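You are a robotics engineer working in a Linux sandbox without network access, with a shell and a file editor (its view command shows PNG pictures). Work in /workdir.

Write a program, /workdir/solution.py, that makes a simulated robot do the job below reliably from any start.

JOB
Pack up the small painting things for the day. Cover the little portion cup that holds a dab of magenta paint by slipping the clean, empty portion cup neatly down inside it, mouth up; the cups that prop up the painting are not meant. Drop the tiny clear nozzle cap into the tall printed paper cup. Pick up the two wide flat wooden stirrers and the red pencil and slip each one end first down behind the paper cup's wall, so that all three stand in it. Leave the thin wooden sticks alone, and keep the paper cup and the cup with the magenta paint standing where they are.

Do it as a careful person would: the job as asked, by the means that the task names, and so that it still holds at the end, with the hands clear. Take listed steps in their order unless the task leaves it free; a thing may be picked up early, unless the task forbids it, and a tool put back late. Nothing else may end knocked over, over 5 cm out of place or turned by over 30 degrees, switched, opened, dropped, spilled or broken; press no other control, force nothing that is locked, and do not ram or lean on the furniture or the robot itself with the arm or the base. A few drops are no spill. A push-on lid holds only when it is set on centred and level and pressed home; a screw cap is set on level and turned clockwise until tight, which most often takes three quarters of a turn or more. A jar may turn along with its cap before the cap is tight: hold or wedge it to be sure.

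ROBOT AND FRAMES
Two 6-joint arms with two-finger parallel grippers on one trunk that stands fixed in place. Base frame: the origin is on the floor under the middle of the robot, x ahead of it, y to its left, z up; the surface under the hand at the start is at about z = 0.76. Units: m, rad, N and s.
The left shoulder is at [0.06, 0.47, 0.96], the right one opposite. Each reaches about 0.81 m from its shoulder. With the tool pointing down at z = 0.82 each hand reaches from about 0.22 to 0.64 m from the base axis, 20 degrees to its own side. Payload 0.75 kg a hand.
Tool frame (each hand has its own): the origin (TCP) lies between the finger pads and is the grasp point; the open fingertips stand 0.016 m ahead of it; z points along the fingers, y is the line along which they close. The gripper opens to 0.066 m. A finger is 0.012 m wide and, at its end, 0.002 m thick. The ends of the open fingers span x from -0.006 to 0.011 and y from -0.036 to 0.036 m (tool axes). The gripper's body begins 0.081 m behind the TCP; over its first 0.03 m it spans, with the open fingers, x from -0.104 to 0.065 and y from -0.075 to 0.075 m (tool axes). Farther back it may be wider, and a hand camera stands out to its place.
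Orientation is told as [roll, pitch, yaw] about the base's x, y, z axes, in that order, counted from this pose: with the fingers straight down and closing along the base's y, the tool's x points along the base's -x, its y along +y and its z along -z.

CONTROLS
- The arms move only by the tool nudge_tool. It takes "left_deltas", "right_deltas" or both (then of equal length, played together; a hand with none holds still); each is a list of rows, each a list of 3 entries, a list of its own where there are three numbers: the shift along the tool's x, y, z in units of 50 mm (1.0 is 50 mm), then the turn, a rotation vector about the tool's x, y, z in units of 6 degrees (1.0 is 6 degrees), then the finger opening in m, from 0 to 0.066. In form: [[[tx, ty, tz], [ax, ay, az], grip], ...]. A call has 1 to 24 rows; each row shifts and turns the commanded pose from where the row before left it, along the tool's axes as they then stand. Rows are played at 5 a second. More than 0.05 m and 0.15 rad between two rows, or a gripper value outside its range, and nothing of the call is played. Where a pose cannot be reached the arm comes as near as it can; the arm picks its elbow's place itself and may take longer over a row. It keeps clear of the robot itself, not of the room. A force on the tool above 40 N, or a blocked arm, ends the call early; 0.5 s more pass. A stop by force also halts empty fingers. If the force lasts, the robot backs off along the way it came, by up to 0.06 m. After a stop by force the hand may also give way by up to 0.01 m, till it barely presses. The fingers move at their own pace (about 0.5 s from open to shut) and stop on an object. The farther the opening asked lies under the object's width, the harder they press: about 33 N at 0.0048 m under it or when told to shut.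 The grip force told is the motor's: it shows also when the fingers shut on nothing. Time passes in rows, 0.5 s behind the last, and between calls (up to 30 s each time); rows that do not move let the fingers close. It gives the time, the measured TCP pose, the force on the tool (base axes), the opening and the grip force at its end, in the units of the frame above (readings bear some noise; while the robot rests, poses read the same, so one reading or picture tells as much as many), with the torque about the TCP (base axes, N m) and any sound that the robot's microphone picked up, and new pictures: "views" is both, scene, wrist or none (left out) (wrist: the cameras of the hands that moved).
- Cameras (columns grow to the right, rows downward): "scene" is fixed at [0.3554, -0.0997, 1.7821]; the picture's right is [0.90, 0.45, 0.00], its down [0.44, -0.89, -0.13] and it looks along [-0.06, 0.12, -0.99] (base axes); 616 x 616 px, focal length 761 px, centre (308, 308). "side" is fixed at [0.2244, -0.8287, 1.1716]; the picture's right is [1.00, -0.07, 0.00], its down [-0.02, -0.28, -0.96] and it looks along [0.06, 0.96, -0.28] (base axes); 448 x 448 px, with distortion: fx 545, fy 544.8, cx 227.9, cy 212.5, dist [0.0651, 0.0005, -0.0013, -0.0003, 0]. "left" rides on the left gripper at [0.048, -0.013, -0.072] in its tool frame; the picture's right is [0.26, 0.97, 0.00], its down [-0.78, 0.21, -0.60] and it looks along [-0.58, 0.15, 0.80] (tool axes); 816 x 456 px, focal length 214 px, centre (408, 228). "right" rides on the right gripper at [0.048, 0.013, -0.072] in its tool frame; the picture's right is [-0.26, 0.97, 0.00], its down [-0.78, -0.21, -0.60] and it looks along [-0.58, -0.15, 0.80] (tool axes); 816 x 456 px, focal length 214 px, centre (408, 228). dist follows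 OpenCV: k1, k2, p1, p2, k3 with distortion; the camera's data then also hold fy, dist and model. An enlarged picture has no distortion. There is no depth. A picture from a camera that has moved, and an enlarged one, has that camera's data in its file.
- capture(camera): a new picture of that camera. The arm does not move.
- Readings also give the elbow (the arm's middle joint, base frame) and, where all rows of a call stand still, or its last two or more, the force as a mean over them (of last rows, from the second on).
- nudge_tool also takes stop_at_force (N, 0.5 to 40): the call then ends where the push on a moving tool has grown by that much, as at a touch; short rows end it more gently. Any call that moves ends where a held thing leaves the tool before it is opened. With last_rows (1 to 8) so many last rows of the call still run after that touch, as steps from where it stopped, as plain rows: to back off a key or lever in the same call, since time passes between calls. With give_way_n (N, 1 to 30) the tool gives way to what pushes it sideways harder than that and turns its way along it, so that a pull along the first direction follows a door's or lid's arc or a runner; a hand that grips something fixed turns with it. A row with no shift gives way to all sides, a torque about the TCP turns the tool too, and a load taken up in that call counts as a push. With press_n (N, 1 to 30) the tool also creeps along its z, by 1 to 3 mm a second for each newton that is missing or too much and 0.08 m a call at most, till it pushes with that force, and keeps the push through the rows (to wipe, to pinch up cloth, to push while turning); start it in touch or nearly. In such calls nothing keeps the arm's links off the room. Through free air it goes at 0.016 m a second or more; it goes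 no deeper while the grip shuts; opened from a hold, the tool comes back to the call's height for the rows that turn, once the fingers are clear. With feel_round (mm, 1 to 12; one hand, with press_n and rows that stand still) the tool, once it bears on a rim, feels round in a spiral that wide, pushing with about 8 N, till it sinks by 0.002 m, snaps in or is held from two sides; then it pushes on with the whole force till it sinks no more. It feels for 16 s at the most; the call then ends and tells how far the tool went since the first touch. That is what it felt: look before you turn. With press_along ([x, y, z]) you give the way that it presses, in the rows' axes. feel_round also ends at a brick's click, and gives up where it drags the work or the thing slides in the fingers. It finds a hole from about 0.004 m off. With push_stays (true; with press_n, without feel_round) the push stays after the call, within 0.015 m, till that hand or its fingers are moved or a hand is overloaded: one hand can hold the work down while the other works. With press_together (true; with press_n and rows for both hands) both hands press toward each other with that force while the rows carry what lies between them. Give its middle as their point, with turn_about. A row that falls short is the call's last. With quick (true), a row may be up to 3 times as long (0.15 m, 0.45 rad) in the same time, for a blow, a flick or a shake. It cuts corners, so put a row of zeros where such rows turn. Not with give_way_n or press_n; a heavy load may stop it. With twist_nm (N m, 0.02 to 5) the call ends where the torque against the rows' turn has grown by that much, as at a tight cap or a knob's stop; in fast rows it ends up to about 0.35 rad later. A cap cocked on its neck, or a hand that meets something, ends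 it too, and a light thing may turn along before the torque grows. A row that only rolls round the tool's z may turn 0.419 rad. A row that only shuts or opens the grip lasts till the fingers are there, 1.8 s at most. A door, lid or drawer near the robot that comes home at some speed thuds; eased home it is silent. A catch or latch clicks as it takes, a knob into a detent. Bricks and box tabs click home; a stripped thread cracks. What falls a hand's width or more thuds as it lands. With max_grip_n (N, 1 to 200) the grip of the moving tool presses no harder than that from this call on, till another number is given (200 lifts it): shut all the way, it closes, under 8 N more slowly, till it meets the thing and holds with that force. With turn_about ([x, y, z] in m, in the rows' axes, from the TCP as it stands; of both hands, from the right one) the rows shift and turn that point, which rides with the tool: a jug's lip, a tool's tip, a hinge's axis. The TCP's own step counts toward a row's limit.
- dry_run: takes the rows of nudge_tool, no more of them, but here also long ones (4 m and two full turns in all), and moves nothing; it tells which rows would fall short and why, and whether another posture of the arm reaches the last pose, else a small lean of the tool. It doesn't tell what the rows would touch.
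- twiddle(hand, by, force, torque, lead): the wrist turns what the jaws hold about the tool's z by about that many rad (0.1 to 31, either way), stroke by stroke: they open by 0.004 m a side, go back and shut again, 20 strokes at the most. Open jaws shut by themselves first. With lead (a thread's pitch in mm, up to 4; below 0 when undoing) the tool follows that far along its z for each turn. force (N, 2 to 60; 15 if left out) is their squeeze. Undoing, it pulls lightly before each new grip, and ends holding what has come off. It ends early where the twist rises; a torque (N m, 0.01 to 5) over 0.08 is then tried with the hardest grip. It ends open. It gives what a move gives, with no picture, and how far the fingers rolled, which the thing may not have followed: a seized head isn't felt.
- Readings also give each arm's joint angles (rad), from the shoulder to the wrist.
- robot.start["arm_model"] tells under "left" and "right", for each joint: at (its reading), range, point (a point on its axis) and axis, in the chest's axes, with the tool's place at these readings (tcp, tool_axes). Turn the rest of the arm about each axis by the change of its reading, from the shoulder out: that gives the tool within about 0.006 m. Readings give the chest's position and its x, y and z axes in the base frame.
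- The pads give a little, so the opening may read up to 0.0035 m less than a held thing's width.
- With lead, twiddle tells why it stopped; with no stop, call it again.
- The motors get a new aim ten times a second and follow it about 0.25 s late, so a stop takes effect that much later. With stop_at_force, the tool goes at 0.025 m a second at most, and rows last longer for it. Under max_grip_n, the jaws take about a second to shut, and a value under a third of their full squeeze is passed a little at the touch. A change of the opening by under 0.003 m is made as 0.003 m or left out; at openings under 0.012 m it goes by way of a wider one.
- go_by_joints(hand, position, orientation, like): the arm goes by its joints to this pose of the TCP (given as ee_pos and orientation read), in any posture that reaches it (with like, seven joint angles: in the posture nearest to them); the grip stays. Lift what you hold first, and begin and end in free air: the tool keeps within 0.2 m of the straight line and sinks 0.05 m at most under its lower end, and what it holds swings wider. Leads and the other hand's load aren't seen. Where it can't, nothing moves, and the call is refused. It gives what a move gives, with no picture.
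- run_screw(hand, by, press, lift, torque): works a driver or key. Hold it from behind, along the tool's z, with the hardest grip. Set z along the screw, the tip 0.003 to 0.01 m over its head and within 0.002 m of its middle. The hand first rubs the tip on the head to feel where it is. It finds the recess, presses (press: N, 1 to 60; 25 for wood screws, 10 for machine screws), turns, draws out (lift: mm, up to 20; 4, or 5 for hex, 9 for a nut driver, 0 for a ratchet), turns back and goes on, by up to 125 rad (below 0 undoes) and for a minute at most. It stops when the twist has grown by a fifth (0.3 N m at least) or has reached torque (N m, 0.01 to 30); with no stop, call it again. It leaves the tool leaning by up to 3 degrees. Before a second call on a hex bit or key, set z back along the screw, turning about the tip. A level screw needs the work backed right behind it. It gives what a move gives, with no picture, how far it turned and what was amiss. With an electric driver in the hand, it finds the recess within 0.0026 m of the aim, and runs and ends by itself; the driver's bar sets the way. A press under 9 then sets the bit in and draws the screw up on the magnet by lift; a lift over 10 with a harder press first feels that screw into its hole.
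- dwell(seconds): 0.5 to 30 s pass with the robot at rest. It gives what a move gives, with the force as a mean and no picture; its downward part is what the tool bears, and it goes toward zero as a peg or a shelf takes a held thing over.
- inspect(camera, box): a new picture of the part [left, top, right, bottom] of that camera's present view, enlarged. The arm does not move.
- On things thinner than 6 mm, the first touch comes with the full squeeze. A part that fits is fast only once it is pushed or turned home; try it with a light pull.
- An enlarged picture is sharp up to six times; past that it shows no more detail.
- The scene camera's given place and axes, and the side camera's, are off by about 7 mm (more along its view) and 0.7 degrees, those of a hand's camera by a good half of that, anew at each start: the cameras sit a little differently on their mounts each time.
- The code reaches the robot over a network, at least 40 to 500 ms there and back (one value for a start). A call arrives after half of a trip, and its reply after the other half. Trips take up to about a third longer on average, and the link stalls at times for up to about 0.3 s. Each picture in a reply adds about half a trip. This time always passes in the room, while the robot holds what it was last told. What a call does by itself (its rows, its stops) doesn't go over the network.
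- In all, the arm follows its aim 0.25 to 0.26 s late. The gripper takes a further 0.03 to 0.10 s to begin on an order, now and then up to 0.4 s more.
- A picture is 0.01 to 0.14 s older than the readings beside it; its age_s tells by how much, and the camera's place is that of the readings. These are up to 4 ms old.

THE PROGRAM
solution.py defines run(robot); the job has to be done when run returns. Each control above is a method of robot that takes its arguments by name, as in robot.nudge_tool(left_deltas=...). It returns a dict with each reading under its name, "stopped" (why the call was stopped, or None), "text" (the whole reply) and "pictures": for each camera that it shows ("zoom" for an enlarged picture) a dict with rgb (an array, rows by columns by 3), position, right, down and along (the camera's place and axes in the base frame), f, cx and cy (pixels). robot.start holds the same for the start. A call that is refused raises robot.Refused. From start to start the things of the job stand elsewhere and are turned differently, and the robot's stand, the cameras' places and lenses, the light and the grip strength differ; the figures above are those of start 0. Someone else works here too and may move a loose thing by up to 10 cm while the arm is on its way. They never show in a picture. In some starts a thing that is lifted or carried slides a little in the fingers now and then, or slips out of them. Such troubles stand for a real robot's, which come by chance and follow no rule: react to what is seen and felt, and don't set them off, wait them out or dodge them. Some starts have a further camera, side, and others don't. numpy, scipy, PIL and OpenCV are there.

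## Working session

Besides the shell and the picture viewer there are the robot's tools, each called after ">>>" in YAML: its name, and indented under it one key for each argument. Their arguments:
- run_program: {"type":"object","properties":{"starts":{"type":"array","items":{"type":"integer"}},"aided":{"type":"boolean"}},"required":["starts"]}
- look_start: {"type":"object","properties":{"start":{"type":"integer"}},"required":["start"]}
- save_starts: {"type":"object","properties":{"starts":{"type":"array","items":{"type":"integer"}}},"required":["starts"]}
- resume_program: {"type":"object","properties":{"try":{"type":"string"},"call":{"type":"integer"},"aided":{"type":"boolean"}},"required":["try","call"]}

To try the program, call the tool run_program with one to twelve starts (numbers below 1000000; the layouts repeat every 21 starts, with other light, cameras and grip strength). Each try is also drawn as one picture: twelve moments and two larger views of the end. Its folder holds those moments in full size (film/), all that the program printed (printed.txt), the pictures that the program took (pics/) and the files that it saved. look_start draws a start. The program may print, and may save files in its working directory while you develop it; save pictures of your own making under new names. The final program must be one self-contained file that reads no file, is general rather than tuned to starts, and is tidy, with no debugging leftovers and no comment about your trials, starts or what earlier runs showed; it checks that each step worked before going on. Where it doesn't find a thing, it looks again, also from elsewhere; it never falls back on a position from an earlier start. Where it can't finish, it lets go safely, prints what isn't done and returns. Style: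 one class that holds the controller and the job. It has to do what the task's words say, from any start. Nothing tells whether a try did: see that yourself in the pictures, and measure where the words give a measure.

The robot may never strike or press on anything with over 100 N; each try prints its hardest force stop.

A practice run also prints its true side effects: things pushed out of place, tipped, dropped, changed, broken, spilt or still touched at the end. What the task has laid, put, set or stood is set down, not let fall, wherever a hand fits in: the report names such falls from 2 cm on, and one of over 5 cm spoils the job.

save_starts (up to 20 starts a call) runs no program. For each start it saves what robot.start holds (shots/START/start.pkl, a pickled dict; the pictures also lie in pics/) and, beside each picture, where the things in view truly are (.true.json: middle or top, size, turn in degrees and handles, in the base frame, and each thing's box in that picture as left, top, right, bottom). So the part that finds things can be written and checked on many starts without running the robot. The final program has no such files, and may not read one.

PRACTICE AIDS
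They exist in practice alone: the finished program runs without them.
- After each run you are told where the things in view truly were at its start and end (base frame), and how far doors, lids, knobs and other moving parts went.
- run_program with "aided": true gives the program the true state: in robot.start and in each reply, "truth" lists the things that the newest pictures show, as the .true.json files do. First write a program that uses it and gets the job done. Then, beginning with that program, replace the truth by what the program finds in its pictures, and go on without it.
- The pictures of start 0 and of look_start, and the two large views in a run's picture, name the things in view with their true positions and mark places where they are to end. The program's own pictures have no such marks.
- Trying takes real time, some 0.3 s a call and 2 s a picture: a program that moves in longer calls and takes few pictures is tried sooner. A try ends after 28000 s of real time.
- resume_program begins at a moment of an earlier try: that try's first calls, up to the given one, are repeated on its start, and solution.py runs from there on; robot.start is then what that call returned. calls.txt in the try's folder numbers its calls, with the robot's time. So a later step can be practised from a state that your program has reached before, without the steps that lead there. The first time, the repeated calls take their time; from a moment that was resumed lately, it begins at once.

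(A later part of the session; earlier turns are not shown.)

```bash
cd /workdir; sed -n 300,700p src/f_job.py
```

```text
            self.spot_standing(paper)
        for painted in self.named(PAINT_CUP):
            if not self.named(CLEAN_CUP) and not shows_paint(view, painted.ends[0]):
                self.loose.append(standing(CLEAN_CUP, PORTION, painted.ends[0] + UP * NESTED))
        self.marks = find_marks(view, self.covered(view, 0.006), [t for t in self.loose if is_flat(t)])
        self.rims = [Record(pixel=project(view, t.ends[1]), z=t.ends[1, 2], thing=t)
                     for t in self.loose if t.shape in (PORTION, PAPER) and stands_on_table(t)]

    def look_for(self, name):
        """If the overhead picture showed no thing of this name, looks for it with the hands."""
        for arm in self.arms:
            poses = [self.own_pose(arm, *viewpoint) for viewpoint in VIEWPOINTS]
            for paper in self.named(PAPER_CUP) if name == NOZZLE_CAP else []:
                axes = tool_axes(-0.9 * arm.side, 0.3)
                poses.insert(0, (paper.ends[1] + UP * 0.19 - axes @ (TIP - arm.camera_axes @ arm.tip_in_camera), axes))
            for place, axes in poses:
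                if not self.named(name) and self.count(name) < WANTED.get(name, 1):
                    if joint_margin(joints_for(arm, place, axes)) > 0:
                        self.travel(arm, place, axes)
                        picture = self.robot.capture(camera=arm.name)["pictures"][arm.name]
                        self.spot(arm.name, self.hand_view(arm, picture))
            if not arm.parked:
                self.park(arm)

    def find(self, name):
        if name not in WANTED:
            self.look_for(name)
        if not self.named(name):
            raise Mishap(f"no {name} is to be seen")
        return self.named(name)[0]

    def sight(self, arm, q, view, rough=False):
        """Notes where a hand camera's picture shows the marks and the cups' rims."""
        view = placed(view, *camera_pose(arm, q, arm.error))
        hidden = dark_parts(view) | self.covered(view)
        if rough:
            view = align_roughly(view, hidden, self.marks)
        marks, pixels = match_marks(view, hidden, self.marks, 5)
        pixels = list(pixels)
        for rim in self.rims:
            top = cast(self.scene(), rim.pixel, rim.z)
            if in_picture(view, project(view, top), 20):
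                foot, score = fit_cup(view, at_height(top, TABLE), rim.thing.shape, 0.007)
                if score > (0.8 if rim.thing.shape is PORTION else 0.6):
                    marks.append(rim)
                    pixels.append(project(view, at_height(foot, rim.z)))
        if len(marks) >= (5 if rough else 2):
            self.sightings.append(sighting(arm, q, view, marks, np.array(pixels)))

    def learn(self):
        self.error, misses = adjust(self.arms, self.overhead, self.sightings, self.error)
        for arm, error in zip(self.arms, self.error[len(SCENE_DOUBT):].reshape(2, -1)):
            arm.error = error
        return misses

    def take_bearings(self, arm):
        view = as_view(self.robot.capture(camera=arm.name)["pictures"][arm.name])
        self.sight(arm, arm.q, view)
        self.learn()

    def calibrate(self):
        """Finds out how the arms and the overhead camera truly stand."""
        shots = []
        for arm in self.arms:
            tips = []
            for place, yaw in VIEWPOINTS:
                self.travel(arm, *self.own_pose(arm, place, yaw))
                shots.append((arm, arm.q, as_view(self.robot.capture(camera=arm.name)["pictures"][arm.name])))
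                if len(tips) < 2:
                    place, axes = self.pose(arm)
                    around = place + (TIP + np.array(list(product([-0.02, 0.03], [-0.05, 0.05], [0])))) @ axes.T
                    tip = tip_in_camera(arm, self.close_up(arm.name, self.hand_view(arm), around), arm.width)
                    tips += [] if tip is None else [tip]
            if tips:
                arm.tip_in_camera = np.mean(tips, 0)
            self.park(arm)
        for rough in (True, False):
            self.sightings = []
            for shot in shots:
                self.sight(*shot, rough)
            self.learn()
            if rough:
                self.survey()

    def find_again(self, view, thing, near):
        """Measures a thing in an enlarged picture, and checks that it is still where it was."""
        if is_flat(thing):
            ends, score = fit_stick(view, dark_parts(view, 0.3) | self.covered(view), thing.shape, thing.ends, near)
            least = 0.25
        elif stands_on_table(thing) and thing.shape is not CAP:
            foot, score = fit_cup(view, thing.ends[0], thing.shape, near)
            ends, least = thing.ends + foot - thing.ends[0], 0.65 if thing.shape is PORTION else 0.3
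        else:
            spread = [near / 2, near / 2] + ([0.004, 0.2, 0.2, 0] if is_stacked(thing) else [0.0005, 0.005, 0.005, 0.08])
            scorer = outline_scorer(view, hull_mask(view, []), thing.shape, thing.ends[1])
            (ends, score), least = fit_pose(scorer, thing.ends, np.eye(3), spread), 0.2
        self.trace("find_again", thing.name, score, (ends - thing.ends) * 1000)
        if score < least:
            raise Mishap(f"the {thing.name} is not where it was")
        thing.ends = ends

    def look_at(self, arm, thing, near):
        self.find_again(self.close_up(arm.name, self.hand_view(arm), outline(thing, near + 0.012)), thing, near)

    def trace(self, *what):
        pass

    # ---- the steps

    def come_over(self, arm, thing, grasp, height):
        """Brings the open hand over a thing, checking on the way; grasp() gives the pose to take it."""
        place, axes = grasp()
        self.travel(arm, place + UP * 0.09, axes)
        self.take_bearings(arm)
        self.look_at(arm, thing, 0.010)
        place, axes = grasp()
        self.slide(arm, place + UP * height, axes)
        self.settle(arm, place + UP * height, axes, 0.002)
        self.look_at(arm, thing, 0.005)
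        return grasp()

    def aim_cup(self, arm, painted):
        """Measures the held cup and the one under it in one picture; gives the pose that centres it."""
        place, axes = self.pose(arm)
        held = Record(shape=PORTION, ends=place + arm.load.ends @ axes.T)
        view = self.close_up(arm.name, self.hand_view(arm), np.vstack([outline(held, 0.012), outline(painted, 0.008)]))
        held.ends, upper = fit_pose(outline_scorer(view, hull_mask(view, []), PORTION, place), held.ends, axes,
                                    [0.002, 0.0003, 0.002, 0.005, 0.08, 0])
        ends, lower = fit_pose(outline_scorer(view, hull_mask(view, [outline(held, 0.001)]), PORTION, painted.ends[1]),
                               painted.ends, np.eye(3), [0.002, 0.002, 0.0007, 0, 0, 0])
        self.trace("aim", upper, lower, ((held.ends - place) @ axes - arm.load.ends) * 1000, (ends - painted.ends)[1] * 1000, (held.ends[0] - ends[1]) * 1000)
        if upper < 0.28 or lower < 0.13:
            raise Mishap("the two portion cups are not where they should be")
        arm.load.ends, painted.ends = (held.ends - place) @ axes, ends
        return held.ends[0] - ends[1]

    def plan_cup(self, cup, foot, *without):
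        """The arm and its axes for taking the clean cup, and for setting it upright on this foot."""
        frame = frame_along(axis_of(cup))
        upright = turn_onto(frame[:, 2], UP) @ frame
        plans = []
        for arm in self.arms:
            pick = grasps(arm, cup.ends[1], frame, CUP_HOLD, OPEN, self.obstacles(cup, *without[:is_stacked(cup)]))
            put = grasps(arm, foot + UP * PORTION.height, upright, CUP_HOLD, OPEN, self.obstacles(cup, *without))
            marks = pick.marks - 0.6 * pick.leans ** 2 - 0.1 * (pick.leans > 0.2)
            marks = marks[:, :, None] + put.marks[:, None] - 0.02 * (pick.yaws[0, :, None] - put.yaws[0]) ** 2
            i, j, k = np.unravel_index(marks.argmax(), marks.shape)
            plans.append((marks.max(), arm, pick.axes[i, j], put.axes[i, k]))
        mark, *plan = max(plans, key=lambda plan: plan[0])
        self.trace("plan", mark, plan[0].name, plan[1][:, 2], plan[2][:, 2])
        if mark < -2.2:
            raise Mishap("no hand can get at the clean cup")
        return plan

    def reach_round(self, arm, thing, axes, hold, share, height):
        """Brings the hand over a round thing; the point hold is to meet this share of its height."""
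        planned = axis_of(thing)

        def grasp():
            turned = turn_onto(planned, axis_of(thing)) @ axes
            return thing.ends[0] + share * (thing.ends[1] - thing.ends[0]) - turned @ hold, turned
        return self.come_over(arm, thing, grasp, height)

    def pick_up(self, arm, thing, place, axes, force):
        self.slide(arm, place, axes, 0.03)
        self.settle(arm, place, axes, 0.0015)
        self.take(arm, thing, thing.ends, force)
        self.trace("taken")
        self.lift(arm, 0.05)
        self.check_load(arm)

    def stand_cup_up(self, cup):
        """Sets the clean cup upright where it lies."""
        foot = at_height(cup.ends.mean(0), TABLE + 0.002)
        arm, picking, axes = self.plan_cup(cup, foot)
        self.pick_up(arm, cup, *self.reach_round(arm, cup, picking, CUP_HOLD, 1, 0.035), 4)
        place = foot - axes @ arm.load.ends[0]
        self.travel(arm, place + UP * 0.04, axes)
        self.trace("turned")
        self.slide(arm, place, axes, 0.025)
        self.let_go(arm, 0.012)
        self.trace("stood")
        self.lift(arm, 0.07, 0.04)
        self.park(arm)

    def nest_cup(self):
        clean, painted = self.find(CLEAN_CUP), self.find(PAINT_CUP)
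        if axis_of(clean)[2] < 0.5:
            return self.stand_cup_up(clean)
        arm, picking, axes = self.plan_cup(clean, painted.ends[0] + UP * NESTED, painted)
        place, picking = self.reach_round(arm, clean, picking, CUP_HOLD, 1, 0.025)
        if not is_nested(clean, painted):
            self.pick_up(arm, clean, place, picking, 4)
            self.slip_cup_in(arm, axes, painted)
            clean.ends = painted.ends + UP * NESTED
            self.look_at(arm, clean, 0.006)
        self.lift(arm, 0.04)
        if not is_nested(clean, painted):
            raise Mishap("the clean cup sits askew")
        self.pack(clean, painted)
        self.park(arm)

    def slip_cup_in(self, arm, axes, painted):
        """Centres the held cup over the other by sight, lowers it in, and lets go."""
        place = stepped_back(painted.ends[1] + UP * 0.012 - axes @ arm.load.ends[0], axes)
        self.travel(arm, place, axes)
        self.settle(arm, place, axes, 0.002)
        self.look_at(arm, painted, 0.006)
        self.aim_cup(arm, painted)
        axes = turn_onto(axes @ (arm.load.ends[1] - arm.load.ends[0]), UP) @ axes

        def lower_to(height, slack):
            goal = painted.ends[1] + UP * height - axes @ arm.load.ends[0]
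            self.slide(arm, goal, axes, 0.02)
            self.settle(arm, goal, axes, slack, upright=0.25)
            self.check_load(arm)

        lower_to(0.006, 0.001)
        self.aim_cup(arm, painted)
        for _ in range(4):
            lower_to(0.002, 0.0006)
            if np.hypot(*self.aim_cup(arm, painted)[:2]) < 0.0011:
                break
        lower_to(-0.003, 0.0012)
        lower_to(NESTED + 0.0015 - PORTION.height, 0.002)
        self.trace("lower")
        self.let_go(arm, 0.008)
        self.lift(arm, 0.03, 0.03)

    def drop_cap(self):
        cap, paper = self.find(NOZZLE_CAP), self.find(PAPER_CUP)
        way = axis_of(cap)
        plans = []
        for arm in self.arms:
            pick = grasps(arm, cap.ends.mean(0), swing(np.arctan2(way[1], way[0]), 0), CAP_HOLD, 0.04, self.obstacles(cap))
            marks = pick.marks - 0.6 * pick.leans ** 2 - 10 * (pick.axes[..., 1] @ way) ** 2
            axes = pick.axes.reshape(-1, 3, 3)[marks.argmax()]
            drop = cap_drops(arm, joints_for(arm, cap.ends[1], axes), paper, CAP_HOLD, self.obstacles(cap))
            plans.append((marks.max() + drop.marks.max(), arm, axes, drop))
        mark, arm, axes, drop = max(plans, key=lambda plan: plan[0])
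        self.trace("plan", mark, arm.name, axes[:, 2])
        if mark < -2.2:
            raise Mishap("no hand can get at the nozzle cap")
        hold = CAP_HOLD if stands_on_table(cap) else CAP_HOLD + [0, 0, 0.004]
        place, axes = self.reach_round(arm, cap, axes, hold, 0.5, 0.035)
        self.set_grip(arm, 0.04)
        self.pick_up(arm, cap, place, axes, 5)
        places, axes = drop.places[drop.marks.argmax()], drop.axes[drop.marks.argmax()]
        self.travel(arm, stepped_back(places[-1], axes), axes)
        planned = paper.ends[0]
        self.look_at(arm, paper, 0.010)
        places = places + paper.ends[0] - planned
        self.slide(arm, places[-1], axes, 0.04)
        self.settle(arm, places[-1], axes, 0.002)
        self.slide(arm, places[0], axes, 0.04)
        self.check_load(arm)
        self.trace("in")
        self.let_go(arm, 0.005)
        self.forget(NOZZLE_CAP)
        self.slide(arm, places[-1], axes)
        self.park(arm)

    def measure_held_stick(self, arm, paper):
        """Measures how the held stick hangs over the paper cup, from above and from the other hand."""
        place, axes = self.pose(arm)
        load = arm.load
        ends = place + load.ends @ axes.T
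        views = self.views_of(np.vstack([outline(paper, 0.02), circle(ends[0], 0.03)]), arm)
        self.find_again(views[0], paper, 0.010)
        bare = (load.shape.length - load.shape.painted) / 2
        shares = np.linspace(bare + 0.004, load.shape.length - 0.03, 20) / load.shape.length
        scorer = stick_scorer(views, load.shape, ends.mean(0), shares, place + hand_corners(arm.width) @ axes.T)
        found, score = fit_pose(scorer, ends[::-1], axes, [0.003, 0.002, 0.003, 0.015, 0.1, 0.015])
        self.trace("held", score, scorer(ends[None, ::-1], 2)[0], (found[::-1] - ends) @ axes * 1000)
        if score > max(0.45, scorer(ends[None, ::-1], 2)[0] + 0.06):
            load.ends = (found[::-1] - place) @ axes

    def stand_stick(self, name):
        gap = 0.008
        width, paper = self.find(name).shape.width + 2 * gap, self.find(PAPER_CUP)
        plans = []
        for stick, arm, side, lean in product(self.named(name), self.arms, (1, -1), np.radians([0, 12, 24])):
            picks = []
            for end in (0, 1):
                place, axes = stick_grasp(stick, end, side, lean)
                mark = rate(arm, above(place[None], [0, 0.04, 0.09]), axes[None], width, self.obstacles(stick), enough=0.008)[0]
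                load = Record(ends=(stick.ends[[end, 1 - end]] - place) @ axes, shape=stick.shape)
                picks.append((mark, end, load, joints_for(arm, place, axes)))
            mark, end, load, q = max(picks, key=lambda pick: pick[0])
            if mark > -1.2:
                ways = insertions(arm, q, paper, load, width, self.obstacles(stick))
                plans.append((mark + ways.marks.max() - lean ** 2 - 0.05 * (side < 0), stick, arm, end, side, lean))
        if not plans:
            raise Mishap(f"no hand can get at the {name}")
        mark, stick, arm, end, side, lean = max(plans, key=lambda plan: plan[0])
        self.trace("plan", mark, arm.name, end, side, lean)
        place, axes = self.come_over(arm, stick, lambda: stick_grasp(stick, end, side, lean), 0.04)
        self.set_grip(arm, width)
        self.slide(arm, place + UP * 0.008, axes, 0.04)
        self.settle(arm, place + UP * 0.008, axes, 0.001)
        self.touch_down(arm, place, axes)
        self.take(arm, stick, stick.ends[[end, 1 - end]], 18)
        self.trace("taken")
        self.lift(arm, 0.02, 0.03)
        self.lift(arm, 0.07)
        self.check_load(arm)
        self.trace("lifted")

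        ways = insertions(arm, arm.q, paper, arm.load, width, self.obstacles())
        for _ in range(3):
            best = ways.marks.argmax()
            self.trace("way", ways.marks[best], np.degrees([ways.towards[best], ways.tilt[best]]), (ways.foot[best] - paper.ends[0]) * 1000, ways.axes[best][:, 2])
            places, axes = ways.places[best], ways.axes[best]
            self.travel(arm, places[-1], axes)
            self.settle(arm, places[-1], axes, 0.002)
            self.check_load(arm)
            self.trace("over")
            planned = axes @ arm.load.ends[1] - paper.ends[0]
            self.measure_held_stick(arm, paper)
            miss = at_height(axes @ arm.load.ends[1] - paper.ends[0] - planned, 0)
            if np.linalg.norm(miss) < 0.008:
                break
            ways = insertions(arm, arm.q, paper, arm.load, width, self.obstacles())
        else:
            raise Mishap(f"the {name} does not stay put in the fingers")
        places = places - miss
        self.slide(arm, places[2], axes, 0.03)
        self.slide(arm, places[1], axes, 0.05)
        self.settle(arm, places[1], axes, 0.002)
        self.slide(arm, places[0], axes, 0.025)
        self.trace("in")
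        self.let_go(arm, gap)
        stick.ends = ways.foot[best] - np.outer([0, stick.shape.length], ways.down[best])
        self.pack(stick)
        self.slide(arm, places[0] - 0.04 * axes[:, 2], axes)
        self.lift(arm, 0.05)
        self.park(arm)

    def touch_down(self, arm, place, axes):
        """Lowers the fingertips in small steps until the table stops them, and eases off."""
        self.slide(arm, place, axes, 0.015)
        step = joints_for(arm, place - UP * 0.002, axes) - joints_for(arm, place, axes)
        self.trace("touch0", (self.pose(arm)[0] - place) * 1000)
        for _ in range(5):
            before = self.pose(arm)[0][2]
            self.play(arm, [arm.command + step] * 2)
            self.trace("touch", (self.pose(arm)[0] - place) * 1000)
            if before - self.pose(arm)[0][2] < 0.0005:
                self.play(arm, [arm.command - 1.5 * step])
                return
        raise Mishap("the fingertips did not meet the table")

    def attempt(self, name):
        """Packs one thing of this name."""
        self.look_for(name)
        if self.count(name) < WANTED[name]:
            {CLEAN_CUP: self.nest_cup, NOZZLE_CAP: self.drop_cap}.get(name, partial(self.stand_stick, name))()

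    def succeeds(self, step, *arguments):
        """Does a step, and tells whether it went as planned."""
        try:
            step(*arguments)
        except (Mishap, self.robot.Refused) as mishap:
            print(f"Setback: {mishap}.")
            self.trace("MISHAP", mishap)
            return False
        return True

    def get_clear(self):
        """Gets both hands empty and parked."""
        for arm in self.arms:
            if not (arm.parked or any(self.succeeds(self.withdraw, arm) for _ in range(3))):
                self.succeeds(self.let_go, arm, OPEN)
                raise Mishap(f"the {arm.name} arm cannot get clear")

    def work(self):
        for arm in self.arms:
            self.park(arm)
        self.survey()
        self.calibrate()
        for name in WANTED:
            while self.count(name) < WANTED[name] and self.tries[name] < ATTEMPTS * WANTED[name]:
                self.tries[name] += 1
                self.succeeds(self.attempt, name)
                self.get_clear()
                self.survey()

    def run(self):
        if not self.succeeds(self.work):
            self.succeeds(self.get_clear)
        for name in WANTED:
            if self.count(name) < WANTED[name]:
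                print(f"Not done: the {name} is not packed.")


def run(robot):
    Packer(robot).run()
```

```bash
cd /workdir; for f in hooks fumble ed lib rep tl cups zooms traces t23 t20 t19; do echo "#### $f"; cat dev/$f.py; done; ls; ls runs* tries* 2>/dev/null | head -50; df -h . | tail -1
```

```text
#### hooks


import pickle, time, traceback
np.set_printoptions(precision=2, suppress=True, linewidth=200)
class Spy:
    def __init__(s, robot, dev):
        s.r, s.dev, s.start, s.Refused, s.n = robot, dev, robot.start, robot.Refused, 0
    def __getattr__(s, name):
        def call(**kw):
            r = getattr(s.r, name)(**kw); s.n += 1; s.dev.reply = r if 'left_ee_pos' in r else s.dev.reply
            if r.get('truth'): s.dev.truth = r['truth']
            s.dev.log.append(('call', s.n, name, kw, r))
            if r.get('stopped'): s.dev.out('STOPPED', r['stopped'])
            return r
        return call
class Dev(Packer):
    PICS = True
    def __init__(s, robot):
        s.log = [('start', 0, 'start', {}, robot.start)]; s.f = open('out.txt', 'w'); s.reply = robot.start; s.truth = None
        super().__init__(Spy(robot, s))
    def out(s, *a):
        print(f'[{s.robot.n}]', *[round(float(x), 3) if isinstance(x, (float, np.floating)) else str(x).replace('\n', '') for x in a], file=s.f, flush=True)
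    def trace(s, tag, *a):
        arm = min(s.arms, key=lambda a: abs(s.pose(a)[0][1]))
        if a: return s.out(tag, *a)
        s.out(tag, arm.name, s.pose(arm)[0] * 1000, 'w', arm.width * 1000, 'F', np.array(s.reply[arm.name + '_ft_force']), s.reply[arm.name + '_gripper_force'])
        if s.PICS:
            place, axes = s.pose(arm)
            v = s.close_up(arm.name, s.hand_view(arm), place + np.array(list(product([-0.03, 0.05], [-0.05, 0.05], [0, 0.03]))) @ axes.T)
            s.log.append(('trace', s.robot.n, tag, vars(v), dict(place=place, axes=axes, load=arm.load and arm.load.ends, arm=arm.name)))
    def views_of(s, points, *without):
        vs = super().views_of(points, *without); paper = s.named(PAPER_CUP)[0]; d = dict(paper=paper.ends, truth=s.truth)
        for arm in without: d.update(zip(('place', 'axes'), s.pose(arm)), load=arm.load.ends, name=arm.load.thing.name)
        s.log.append(('held' if without else 'cup', s.robot.n, '', [vars(v) for v in vs], d)); return vs
    def close_up(s, camera, view, points):
        v = super().close_up(camera, view, points); s.log.append(('zoom', s.robot.n, camera, vars(v), dict(points=points))); return v
    def settle(s, arm, place, axes, *a, **k):
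        n, before = s.robot.n, s.pose(arm)[0] - place
        super().settle(arm, place, axes, *a, **k); p, R = s.pose(arm)
        s.out('  settle', before * 1000, s.robot.n - n, (p - place) * 1000, np.degrees(unrot(R @ axes.T)))
    def learn(s):
        m = super().learn(); k = len(s.sightings[-1].z)
        s.out('learn', [len(x.z) for x in s.sightings], 'median', np.median(m), (m < 3).mean(), 'scene', s.error[:6] * 1000); return m
    def survey(s):
        t = time.process_time(); super().survey()
        s.log.append(('survey', s.robot.n, '', vars(s.scene()), dict(things=[(t.name, t.ends.copy()) for t in s.things()])))
        s.out('survey', len(s.marks), ' '.join(f'{t.name[-6:]}{np.round(t.ends.mean(0)[:2] * 1000).astype(int)}' for t in s.loose), '| packed', ' '.join(t.name[-3:] for t in s.packed), round(time.process_time() - t, 1))
    def calibrate(s):
        old = [a.tip_in_camera for a in s.arms]; super().calibrate()
        for a, o in zip(s.arms, old): s.out(a.name, 'cam', -a.camera_axes @ (a.tip_in_camera - o) * 1e3, 'off', np.degrees(a.error[:9]), a.error[9:15] * 1e3, np.degrees(a.error[15:]))
def run(robot):
    d = Dev(robot)
    try: d.run()
    except Exception: print(traceback.format_exc()[-900:]); d.out(traceback.format_exc())
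    finally: pickle.dump(d.log, open('log.pkl', 'wb'))
#### fumble
class Fumble(Dev):
    MODES = 'AC'
    def __init__(s, robot):
        super().__init__(robot); s.done = set(); s.rng = np.random.default_rng(int(abs(robot.start['left_ee_pos'][0]) * 1e4))
    def once(s, m):
        if m in s.MODES and m not in s.done: s.done.add(m); s.out('FUMBLE', m); return True
    def pick_up(s, arm, thing, place, axes, force):
        super().pick_up(arm, thing, place, axes, force)
        if s.once('A' if thing.shape is PORTION else 'B'):
            p, R = s.pose(arm); p = p + UP * 0.02
            for a in [1.5, -1.5, 1.3, -1.3, 1.1, -1.1, 0.9, -0.9, 0.7, -0.7]:
                R2 = R @ rot([0, a, 0])
                if rate(arm, p[None, None], R2[None], 0.06, s.obstacles())[0] > -1: break
            s.slide(arm, p + UP * 0.0, R2)
            s.set_grip(arm, OPEN)
            arm.load = None; raise Mishap('fumbled')
    def aim_cup(s, arm, painted):
        r = super().aim_cup(arm, painted)
        if np.hypot(*r[:2]) < 0.004 and s.once('C'):
            p, R = s.pose(arm); s.slide(arm, p + UP * 0.01 + s.rng.uniform(0.005, 0.009) * heading(s.rng.uniform(0, 7)), R); s.set_grip(arm, OPEN); arm.load = None; raise Mishap('fumbled')
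        return r
    def measure_held_stick(s, arm, paper):
        if s.once('D'): raise Mishap('pretend')
        return super().measure_held_stick(arm, paper)
Dev = Fumble
#### ed
def edit(p):
    global s,path; path='/workdir/'+p; s=open(path).read()
def save(): open(path,'w').write(s)
def between(a,b=None):
    i=s.index(a); return s[i:s.index(b,i)] if b else s[i:]
def rep(a,b):
    global s
    assert a in s,a; s=s.replace(a,b)
#### lib
import sys,pickle,time,glob,json,os
sys.path.insert(0,'/workdir/dev'); from mont import mont
for _f in sorted(glob.glob('/workdir/src/*.py')): exec(compile(open(_f).read(),_f,'exec'))
np.set_printoptions(precision=2,suppress=True,linewidth=200)
def shot(s):
    st=pickle.load(open(f'/workdir/shots/{s}/start.pkl','rb'))
    T=json.load(open(glob.glob(f'/workdir/shots/{s}/pics/*scene*.true.json')[0]))['things']
    return st,T
#### rep
import glob,sys,re,pickle,numpy as np
# one line a run: scores and marks
for pre in sys.argv[1:]:
  for d in sorted(glob.glob(f'/workdir/runs/{pre}*'),key=lambda d:(d[:17],int(d.split('start')[1]))):
    T=open(d+'/out.txt').read().splitlines(); g=lambda k:[l for l in T if l.split(' ',1)[-1].strip().startswith(k)]
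    f=lambda l,i:l.split()[i]
    nums=lambda l:[float(a) for a in re.findall(r'-?\d+\.\d*',l)]
    print(d[14:],'plan',' '.join(f'{float(f(l,2)):.1f}{f(l,3)[0]}' for l in g('plan')),'| way',' '.join(f'{float(f(l,2)):.1f}' for l in g('way')),
      '| held',' '.join(f'{float(f(l,2)):.1f}:{np.linalg.norm(nums(l)[-3:]):.0f}' for l in g('held')),'| in',' '.join(f'{float(f(l,2)):.2f}'[1:] for l in g('inside')),'| aims',len(g('aim')),f"{np.hypot(*nums(g('aim')[-1])[-3:-1]):.1f}" if g('aim') else '', '|',g('survey')[-1].split('packed')[1][:-4])
#### tl
import sys,pickle,numpy as np
# timeline of the truth of one thing: tl.py run name lo hi
run,nm,lo,hi=sys.argv[1],sys.argv[2],int(sys.argv[3]),int(sys.argv[4]); last=None
for k,n,name,kw,r in pickle.load(open(f'/workdir/runs/{run}/log.pkl','rb')):
    if k=='call' and lo<=n<=hi and r.get('truth'):
        t=[(x['centre'],x['tilt']) for x in r['truth'] if nm in x['name']]
        if t and t!=last: print(n,name,r.get('time_s'),t); last=t
#### cups
exec(open('/workdir/dev/lib.py').read())
# cups.py kind cols width run:k,k ...
kind0=sys.argv[1]; ims=[]
for a in sys.argv[4:]:
    run,ks=a.split(':'); E=[e for e in pickle.load(open(f'/workdir/runs/{run}/log.pkl','rb')) if e[0]==kind0]
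    for k in map(int,ks.split(',')):
        _,n,tag,vs,r=E[k]
        for c in range(len(vs)):
            im=vs[c]['rgb'][...,::-1].copy(); h,w=im.shape[:2]; im=cv2.resize(im[:,(w-h)//2:(w+h)//2],(456,456)); cv2.putText(im,f'{run[9:]}:{n}',(5,30),0,1,(0,255,0),2); ims.append(im)
mont(ims,int(sys.argv[2]),'/workdir/dev/v.png',int(sys.argv[3]))
#### zooms
import sys,pickle,cv2,numpy as np
sys.path.insert(0,'/workdir/dev'); from mont import mont
# zooms.py cols width run:n,n ...   (pictures of those calls)
ims=[]
for a in sys.argv[3:]:
    run,ns=a.split(':'); ns=list(map(int,ns.split(',')))
    for kind,n,name,kw,r in pickle.load(open(f'/workdir/runs/{run}/log.pkl','rb')):
        if kind=='call' and n in ns:
            for p in r.get('pictures',{}).values():
                im=p['rgb'][...,::-1].copy(); h,w=im.shape[:2]; im=cv2.resize(im[:,(w-h)//2:(w+h)//2],(456,456)); cv2.putText(im,f'{run[9:]}:{n}',(5,30),0,1,(0,255,0),2); ims.append(im)
mont(ims,int(sys.argv[1]),'/workdir/dev/v.png',int(sys.argv[2]) or None)
#### traces
import sys,pickle,cv2,numpy as np
sys.path.insert(0,'/workdir/dev'); from mont import mont
# usage: traces.py cols width run:lo-hi ...
ims=[]
for a in sys.argv[3:]:
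    run,rg=a.split(':'); lo,hi=map(int,rg.split('-'))
    for kind,n,name,kw,r in pickle.load(open(f'/workdir/runs/{run}/log.pkl','rb')):
        if kind=='call' and lo<=n<=hi:
            for p in r.get('pictures',{}).values():
                im=p['rgb'][...,::-1].copy(); cv2.putText(im,f'{run[9:]}:{n}',(5,30),0,1,(0,255,0),2); ims.append(im)
mont(ims,int(sys.argv[1]),'/workdir/dev/v.png',int(sys.argv[2]) or None)
#### t23
exec(open('/workdir/dev/lib.py').read())
def surveys(run): return [(n,Record(**v),r['things']) for k,n,t,v,r in pickle.load(open(f'/workdir/runs/{run}/log.pkl','rb')) if k=='survey']
if __name__=='__main__':
  ims=[]
  for run,k in [('016_start2',2),('016_start0',2),('016_start0',3),('016_start3',3),('016_start4',3),('015_start18',4),('015_start19',4),('014_start15',2)]:
    S=surveys(run); a,b=S[1][1],S[k][1]
    d=blur(log_grey(b)-log_grey(a),1.0); d=blur(abs(d-np.median(d)),2)
    print(run,S[k][0],np.percentile(d[brightness(b)>0.6],[50,90,99]).round(3).tolist(),d.max())
    c=project(b,np.array([0.40,0,0.76])).astype(int); sl=np.s_[max(c[1]-150,0):c[1]+150,max(c[0]-150,0):c[0]+150]
    ims+= [b.rgb[...,::-1][sl].copy(),cv2.cvtColor(np.uint8(np.clip(d*2500,0,255))[sl],cv2.COLOR_GRAY2BGR)]
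  mont(ims,6,'/workdir/dev/v.png',240)
#### t20
exec(open('/workdir/dev/lib.py').read())
rng=np.random.default_rng(1); rows=[]
for pre in sys.argv[1:]:
 for d in sorted(glob.glob('/workdir/runs/%s*'%pre)):
  for kind,n,tag,vs,r in pickle.load(open(d+'/log.pkl','rb')):
    if kind!='held' or not r['truth']: continue
    views=[Record(**v) for v in vs]; shape=PENCIL if r['name']=='pencil' else STIRRER
    place,axes=r['place'],r['axes']; ends=place+r['load']@axes.T
    shares = np.linspace(0.02 if shape is PENCIL else 0.005, shape.length - 0.03, 20) / shape.length
    sc=stick_scorer(views, shape, ends.mean(0), shares, place+hand_corners(shape.width)@axes.T)
    tp=[t for t in r['truth'] if t['name']=='paper cup'][0]; off=at_height(r['paper'][0]-tp['centre'],0)
    T=[t for t in r['truth'] if t['name']==r['name'] and t['centre'][2]>0.9]
    if not T: continue
    T=T[0]; c=np.array(T['centre'])+off; o=''
    for k,a in enumerate([0,0.1,-0.1]):
        e=ends[0]+(ends-ends[0])@rot(axes[:,1]*a).T
        found, score = fit_pose(sc, e[::-1], axes,[0.003, 0.002, 0.003, 0.015, 0.1, 0.015])
        if k==0: f0=found
        o+=f" | {sc(e[None,::-1],2)[0]:.2f}>{score:.2f} mid {np.hypot(*(e.mean(0)-c)[:2])*1e3:2.0f}>{np.hypot(*(found.mean(0)-c)[:2])*1e3:2.0f} tip {np.hypot(*(found[0]-(e[1] if k==0 else f0[0]))[:2])*1e3:2.0f}"
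    print(d[-2:],n,r['name'][-6:],o)
#### t19
exec(open('/workdir/dev/lib.py').read())
import glob
SC=[]
_fp=fit_pose
def fit_pose(*a):
    r=_fp(*a); SC.append(r[1]); return r[0],1
def standing_scores(views,paper,shape,most):
    SC.clear(); f=find_standing(views,paper,shape,0,most); return f,list(SC)
ims=[]
for d in sorted(glob.glob('/workdir/runs/01[34]*')):
    E=[e for e in pickle.load(open(d+'/log.pkl','rb')) if e[0]=='cup']
    for _,n,tag,vs,r in E:
        views=[Record(**v) for v in vs]; paper=Record(ends=r['paper'])

        f,sc=standing_scores(views,paper,STIRRER,3); f2,sc2=standing_scores(views,paper,PENCIL,2)
        tr=[x for x in r['truth'] if ('stir' in x['name'] and 'wide' in x['name'] or 'pencil' in x['name']) and x['centre'][2]>0.8]
        tp=[t for t in r['truth'] if t['name']=='paper cup'][0]; off=at_height(r['paper'][0]-tp['centre'],0)
        print(d[-2:],n,np.array(sc),np.array(sc2),[(x['name'][-3:],int(min(np.linalg.norm(e.mean(0)-off-x['centre']) for e in (f2[:1] if 'pen' in x['name'] else f[:2]))*1e3)) for x in tr])
        if 'start13' in d or n in (206,239):
            for v in views:
                im=v.rgb[...,::-1].copy()
                for e,c in zip(f,[(0,255,0),(0,0,255),(255,0,0)]):
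                    p=project(v,e).astype(int); cv2.line(im,tuple(map(int,p[0])),tuple(map(int,p[1])),c,2)
                h,w=im.shape[:2]; ims.append(cv2.resize(im[:,(w-h)//2:(w+h)//2],(456,456)))
mont(ims,3,'/workdir/dev/v.png',380)
__pycache__
dev
pics
runs
shots
solution.py
src
start0
runs:
003_start0
004_start0
004_start14
004_start3
004_start4
005_start0
005_start7
006_start1
006_start2
006_start5
007_start0
008_start0
009_start0
010_start0
011_start1
011_start2
011_start3
011_start4
011_start6
011_start8
012_start1
012_start6
012_start8
012_start9
013_start10
013_start9
014_start11
014_start12
014_start13
014_start15
014_start16
014_start17
015_start18
015_start19
015_start20
016_start0
016_start2
016_start3
016_start4
/dev/vda        252G  7.4G   74G  10% /
```

View /workdir/start0/pics/000_scene.png

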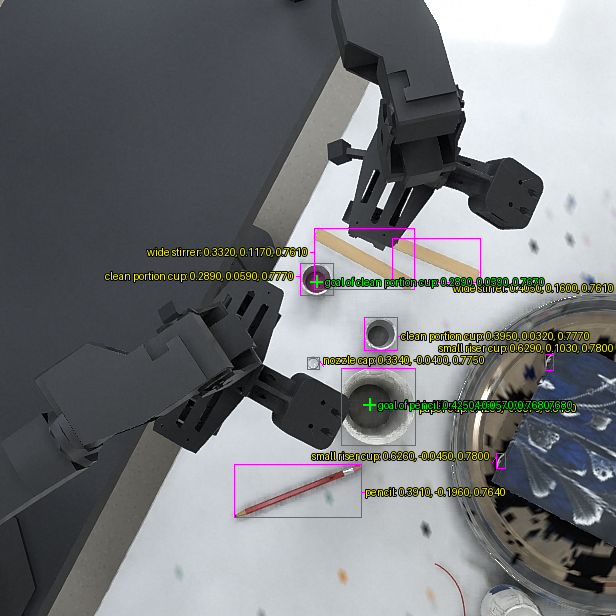

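```bash
cd /workdir; ls runs/016_start2; grep -v settle runs/016_start2/out.txt | cut -c1-220 | head -90
```

```text
calls.txt
film
film.png
log.pkl
out.txt
pics
printed.txt
solution.py
[4] specks nozzle cap [0.37]
[4] survey 52 er cup[432 -65]  paint[300  45] an cup[421  33] tirrer[414 170] tirrer[352 114] pencil[ 389 -195] le cap[337 -20] | packed  4.1
[32] learn [13, 14, 21, 13, 14, 17, 21, 22, 11, 12] median 0.588 0.924 scene [-10.54   3.33   4.01   4.78   1.29   1.  ]
[34] specks nozzle cap [0.39]
[34] survey 51 er cup[423 -58]  paint[289  53] an cup[410  41] tirrer[403 179] tirrer[342 123] pencil[ 378 -188] le cap[326 -12] | packed  4.3
[34] learn [12, 15, 21, 14, 16, 18, 22, 23, 11, 13] median 0.64 0.939 scene [-12.19   4.45   2.75   3.72  -0.58   0.85]
[34] left cam [0.05 1.37 4.75] off [ 1.81 -0.28 -0.15 -4.1   0.8  -0.72  0.26  0.02  0.  ] [ 0.52  2.88 -0.1   0.14  0.16 -0.  ] [ 0.07  0.24 -0.03]
[34] right cam [0.75 0.83 2.97] off [-1.47  0.01 -0.59  5.62 -0.68 -0.51 -0.53 -0.06  0.01] [ 0.24 -3.16 -1.17  0.63 -0.26  0.18] [-0.08  0.   -0.02]
[34] plan -0.018 left [-0.09 -0.15 -0.98] [-0.09 -0.15 -0.98]
[37] learn [12, 15, 21, 14, 16, 18, 22, 23, 11, 13, 11] median 0.648 0.938 scene [-12.13   4.46   2.92   3.59  -0.45   0.91]
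[38] find_again clean cup 0.973 [[1.26 0.82 0.  ] [1.26 0.82 0.  ]]
[40] find_again clean cup 0.973 [[0.73 0.27 0.  ] [0.73 0.27 0.  ]]
[43] taken left [412.86  39.72 798.43] w 38.2 F [ 1.  -0.2  5.1] 6.5
[45] FUMBLE A
[48] MISHAP fumbled
[59] specks clean cup [0.07 0.13 0.1  0.21 0.24]
[60] specks nozzle cap [0.4]
[60] survey 50 er cup[422 -57]  paint[289  53] tirrer[403 179] tirrer[342 123] pencil[ 378 -188] le cap[326 -13] | packed  19.4
[67] specks clean cup [0.14 0.14 0.18 0.16 0.11]
[74] specks clean cup [0.17 0.13 0.14 0.16 0.2 ]
[81] specks clean cup [0.18 0.13 0.08 0.19 0.07]
[88] specks clean cup [0.34 0.24 0.21 0.16 0.37]
[90] plan -0.715 right [ 0.53  0.33 -0.78] [ 0.64 -0.09 -0.77]
[93] learn [12, 15, 21, 14, 16, 18, 22, 23, 11, 13, 11] median 0.648 0.938 scene [-12.13   4.46   2.92   3.59  -0.45   0.91]
[94] find_again clean cup 0.049 [[ 0.92 -2.59  0.05] [ 0.99 -2.7   0.05]]
[94] MISHAP the clean cup is not where it was
[105] specks clean cup [0.14 0.11 0.2  0.18 0.24]
[107] specks nozzle cap [0.15 0.4 ]
[107] survey 39 er cup[421 -58]  paint[289  53] tirrer[403 179] tirrer[342 123] pencil[ 378 -188] le cap[326 -13] | packed  21.1
[114] specks clean cup [0.12 0.12 0.14 0.19 0.1 ]
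[121] specks clean cup [0.1  0.17 0.18 0.09 0.18]
[128] specks clean cup [0.15 0.11 0.06 0.2  0.15]
[135] specks clean cup [0.2  0.2  0.33 0.16 0.2 ]
[137] plan -0.743 right [ 0.34  0.37 -0.86] [ 0.47  0.6  -0.64]
[141] learn [12, 15, 21, 14, 16, 18, 22, 23, 11, 13, 11, 9] median 0.707 0.93 scene [-11.3    3.6    2.33   4.29  -0.18   2.15]
[142] find_again clean cup 0.086 [[ 6.46  1.59 -0.02] [ 6.91  0.91 -0.  ]]
[142] MISHAP the clean cup is not where it was
[154] specks clean cup [0.14 0.1  0.09 0.19 0.16]
[156] specks nozzle cap [0.14 0.38]
[156] survey 58 er cup[422 -57]  paint[290  53] tirrer[403 179] tirrer[342 123] pencil[ 379 -187] le cap[327 -12] | packed  19.9
[163] specks clean cup [0.21 0.15 0.16 0.12 0.12]
[170] specks clean cup [0.13 0.17 0.17 0.1  0.11]
[177] specks clean cup [0.17 0.12 0.09 0.22 0.18]
[184] specks clean cup [0.22 0.34 0.1  0.19 0.18]
[186] plan -1.031 right [ 0.53  0.33 -0.78] [ 0.64 -0.09 -0.77]
[189] learn [12, 15, 21, 14, 16, 18, 22, 23, 11, 13, 11, 9] median 0.707 0.93 scene [-11.3    3.6    2.33   4.29  -0.18   2.15]
[190] find_again clean cup 0.044 [[-1.5   0.29  0.01] [-1.46  0.22  0.01]]
[190] MISHAP the clean cup is not where it was
[201] specks clean cup [0.1  0.14 0.09 0.19 0.23]
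[202] specks nozzle cap [0.38]
[202] survey 55 er cup[421 -57]  paint[290  53] tirrer[403 179] tirrer[342 123] pencil[ 379 -187] le cap[327 -12] | packed  18.0
[209] specks clean cup [0.14 0.16 0.13 0.13 0.12]
[216] specks clean cup [0.13 0.15 0.19 0.14 0.13]
[223] specks clean cup [0.11 0.16 0.25 0.08 0.06]
[230] specks clean cup [0.24 0.34 0.21 0.07 0.06]
[232] plan -1.004 right [ 0.53  0.33 -0.78] [ 0.64 -0.09 -0.77]
[235] learn [12, 15, 21, 14, 16, 18, 22, 23, 11, 13, 11, 9] median 0.707 0.93 scene [-11.3    3.6    2.33   4.29  -0.18   2.15]
[236] find_again clean cup 0.056 [[ 0.95 -1.77 -0.02] [ 0.66 -1.3  -0.02]]
[236] MISHAP the clean cup is not where it was
[247] specks clean cup [0.13 0.09 0.19 0.09 0.16]
[249] specks nozzle cap [0.16 0.39]
[249] survey 52 er cup[422 -57]  paint[290  53] tirrer[403 179] tirrer[342 123] pencil[ 379 -187] le cap[327 -12] | packed  16.3
[249] plan -0.133 right [ 0.2  -0.17 -0.97]
[252] learn [12, 15, 21, 14, 16, 18, 22, 23, 11, 13, 11, 9, 7] median 0.755 0.922 scene [-11.91   4.95   2.27   3.35  -0.83   1.9 ]
[253] find_again nozzle cap 0.449 [[-0.76  1.02 -0.04] [-0.73  1.01 -0.04]]
[255] find_again nozzle cap 0.433 [[ 0.15  0.4  -0.09] [ 0.18  0.35 -0.09]]
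[258] taken right [323.05  -9.44 779.06] w 14.1 F [3.7 9.9 5.2] 6.5
[262] find_again paper cup 0.569 [[1.46 1.31 0.  ] [1.46 1.31 0.  ]]
[264] in right [430.67 -61.57 862.96] w 14.1 F [3.2 5.1 5.1] 6.8
[272] inside 0.098 [[ 11.58 -14.83  11.  ] [ 26.23  10.2   10.79]]
[277] specks clean cup [0.15 0.1  0.19 0.23 0.18]
[282] specks nozzle cap [0.15 0.1  0.19 0.19 0.12]
[282] survey 49 er cup[422 -56]  paint[290  53] tirrer[404 179] tirrer[342 123] pencil[ 379 -187] | packed  25.9
[285] inside 0.0 [[-22.8  -2.4   3. ] [-22.8  -2.4  32. ]]
[290] specks clean cup [0.15 0.16 0.11 0.11 0.14]
[295] specks nozzle cap [0.12 0.34 0.16 0.1  0.16]
[297] plan -0.103 right [-0.01  0.09 -1.  ]
[300] learn [12, 15, 21, 14, 16, 18, 22, 23, 11, 13, 11, 9, 7, 8] median 0.748 0.915 scene [-12.21   4.71   1.99   3.6   -1.17   1.78]
[301] find_again nozzle cap 0.089 [[-3.52  1.13  0.06] [-1.6   1.32  0.04]]
[301] MISHAP the nozzle cap is not where it was
[308] inside 0.141 [[  6.41 -21.4   11.  ] [ 24.37   1.37  10.8 ]]
[313] specks clean cup [0.12 0.09 0.2  0.14 0.18]
[318] specks nozzle cap [0.12 0.1  0.21 0.09 0.22]
[318] survey 47 er cup[421 -57]  paint[290  53] tirrer[403 179] tirrer[342 123] pencil[ 379 -187] | packed  26.6
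[321] inside 0.0 [[-22.8  -2.4   3. ] [-22.8  -2.4  32. ]]
[326] specks clean cup [0.14 0.18 0.11 0.11 0.12]
[331] specks nozzle cap [0.15 0.28 0.12 0.12 0.12]
[333] plan -0.096 right [ 0.  0. -1.]
[336] learn [12, 15, 21, 14, 16, 18, 22, 23, 11, 13, 11, 9, 7, 8, 7] median 0.762 0.918 scene [-12.69   4.55   1.77   3.79  -1.75   1.77]
[337] find_again nozzle cap 0.086 [[-4.73  0.28  0.06] [-4.87  0.28  0.05]]
```

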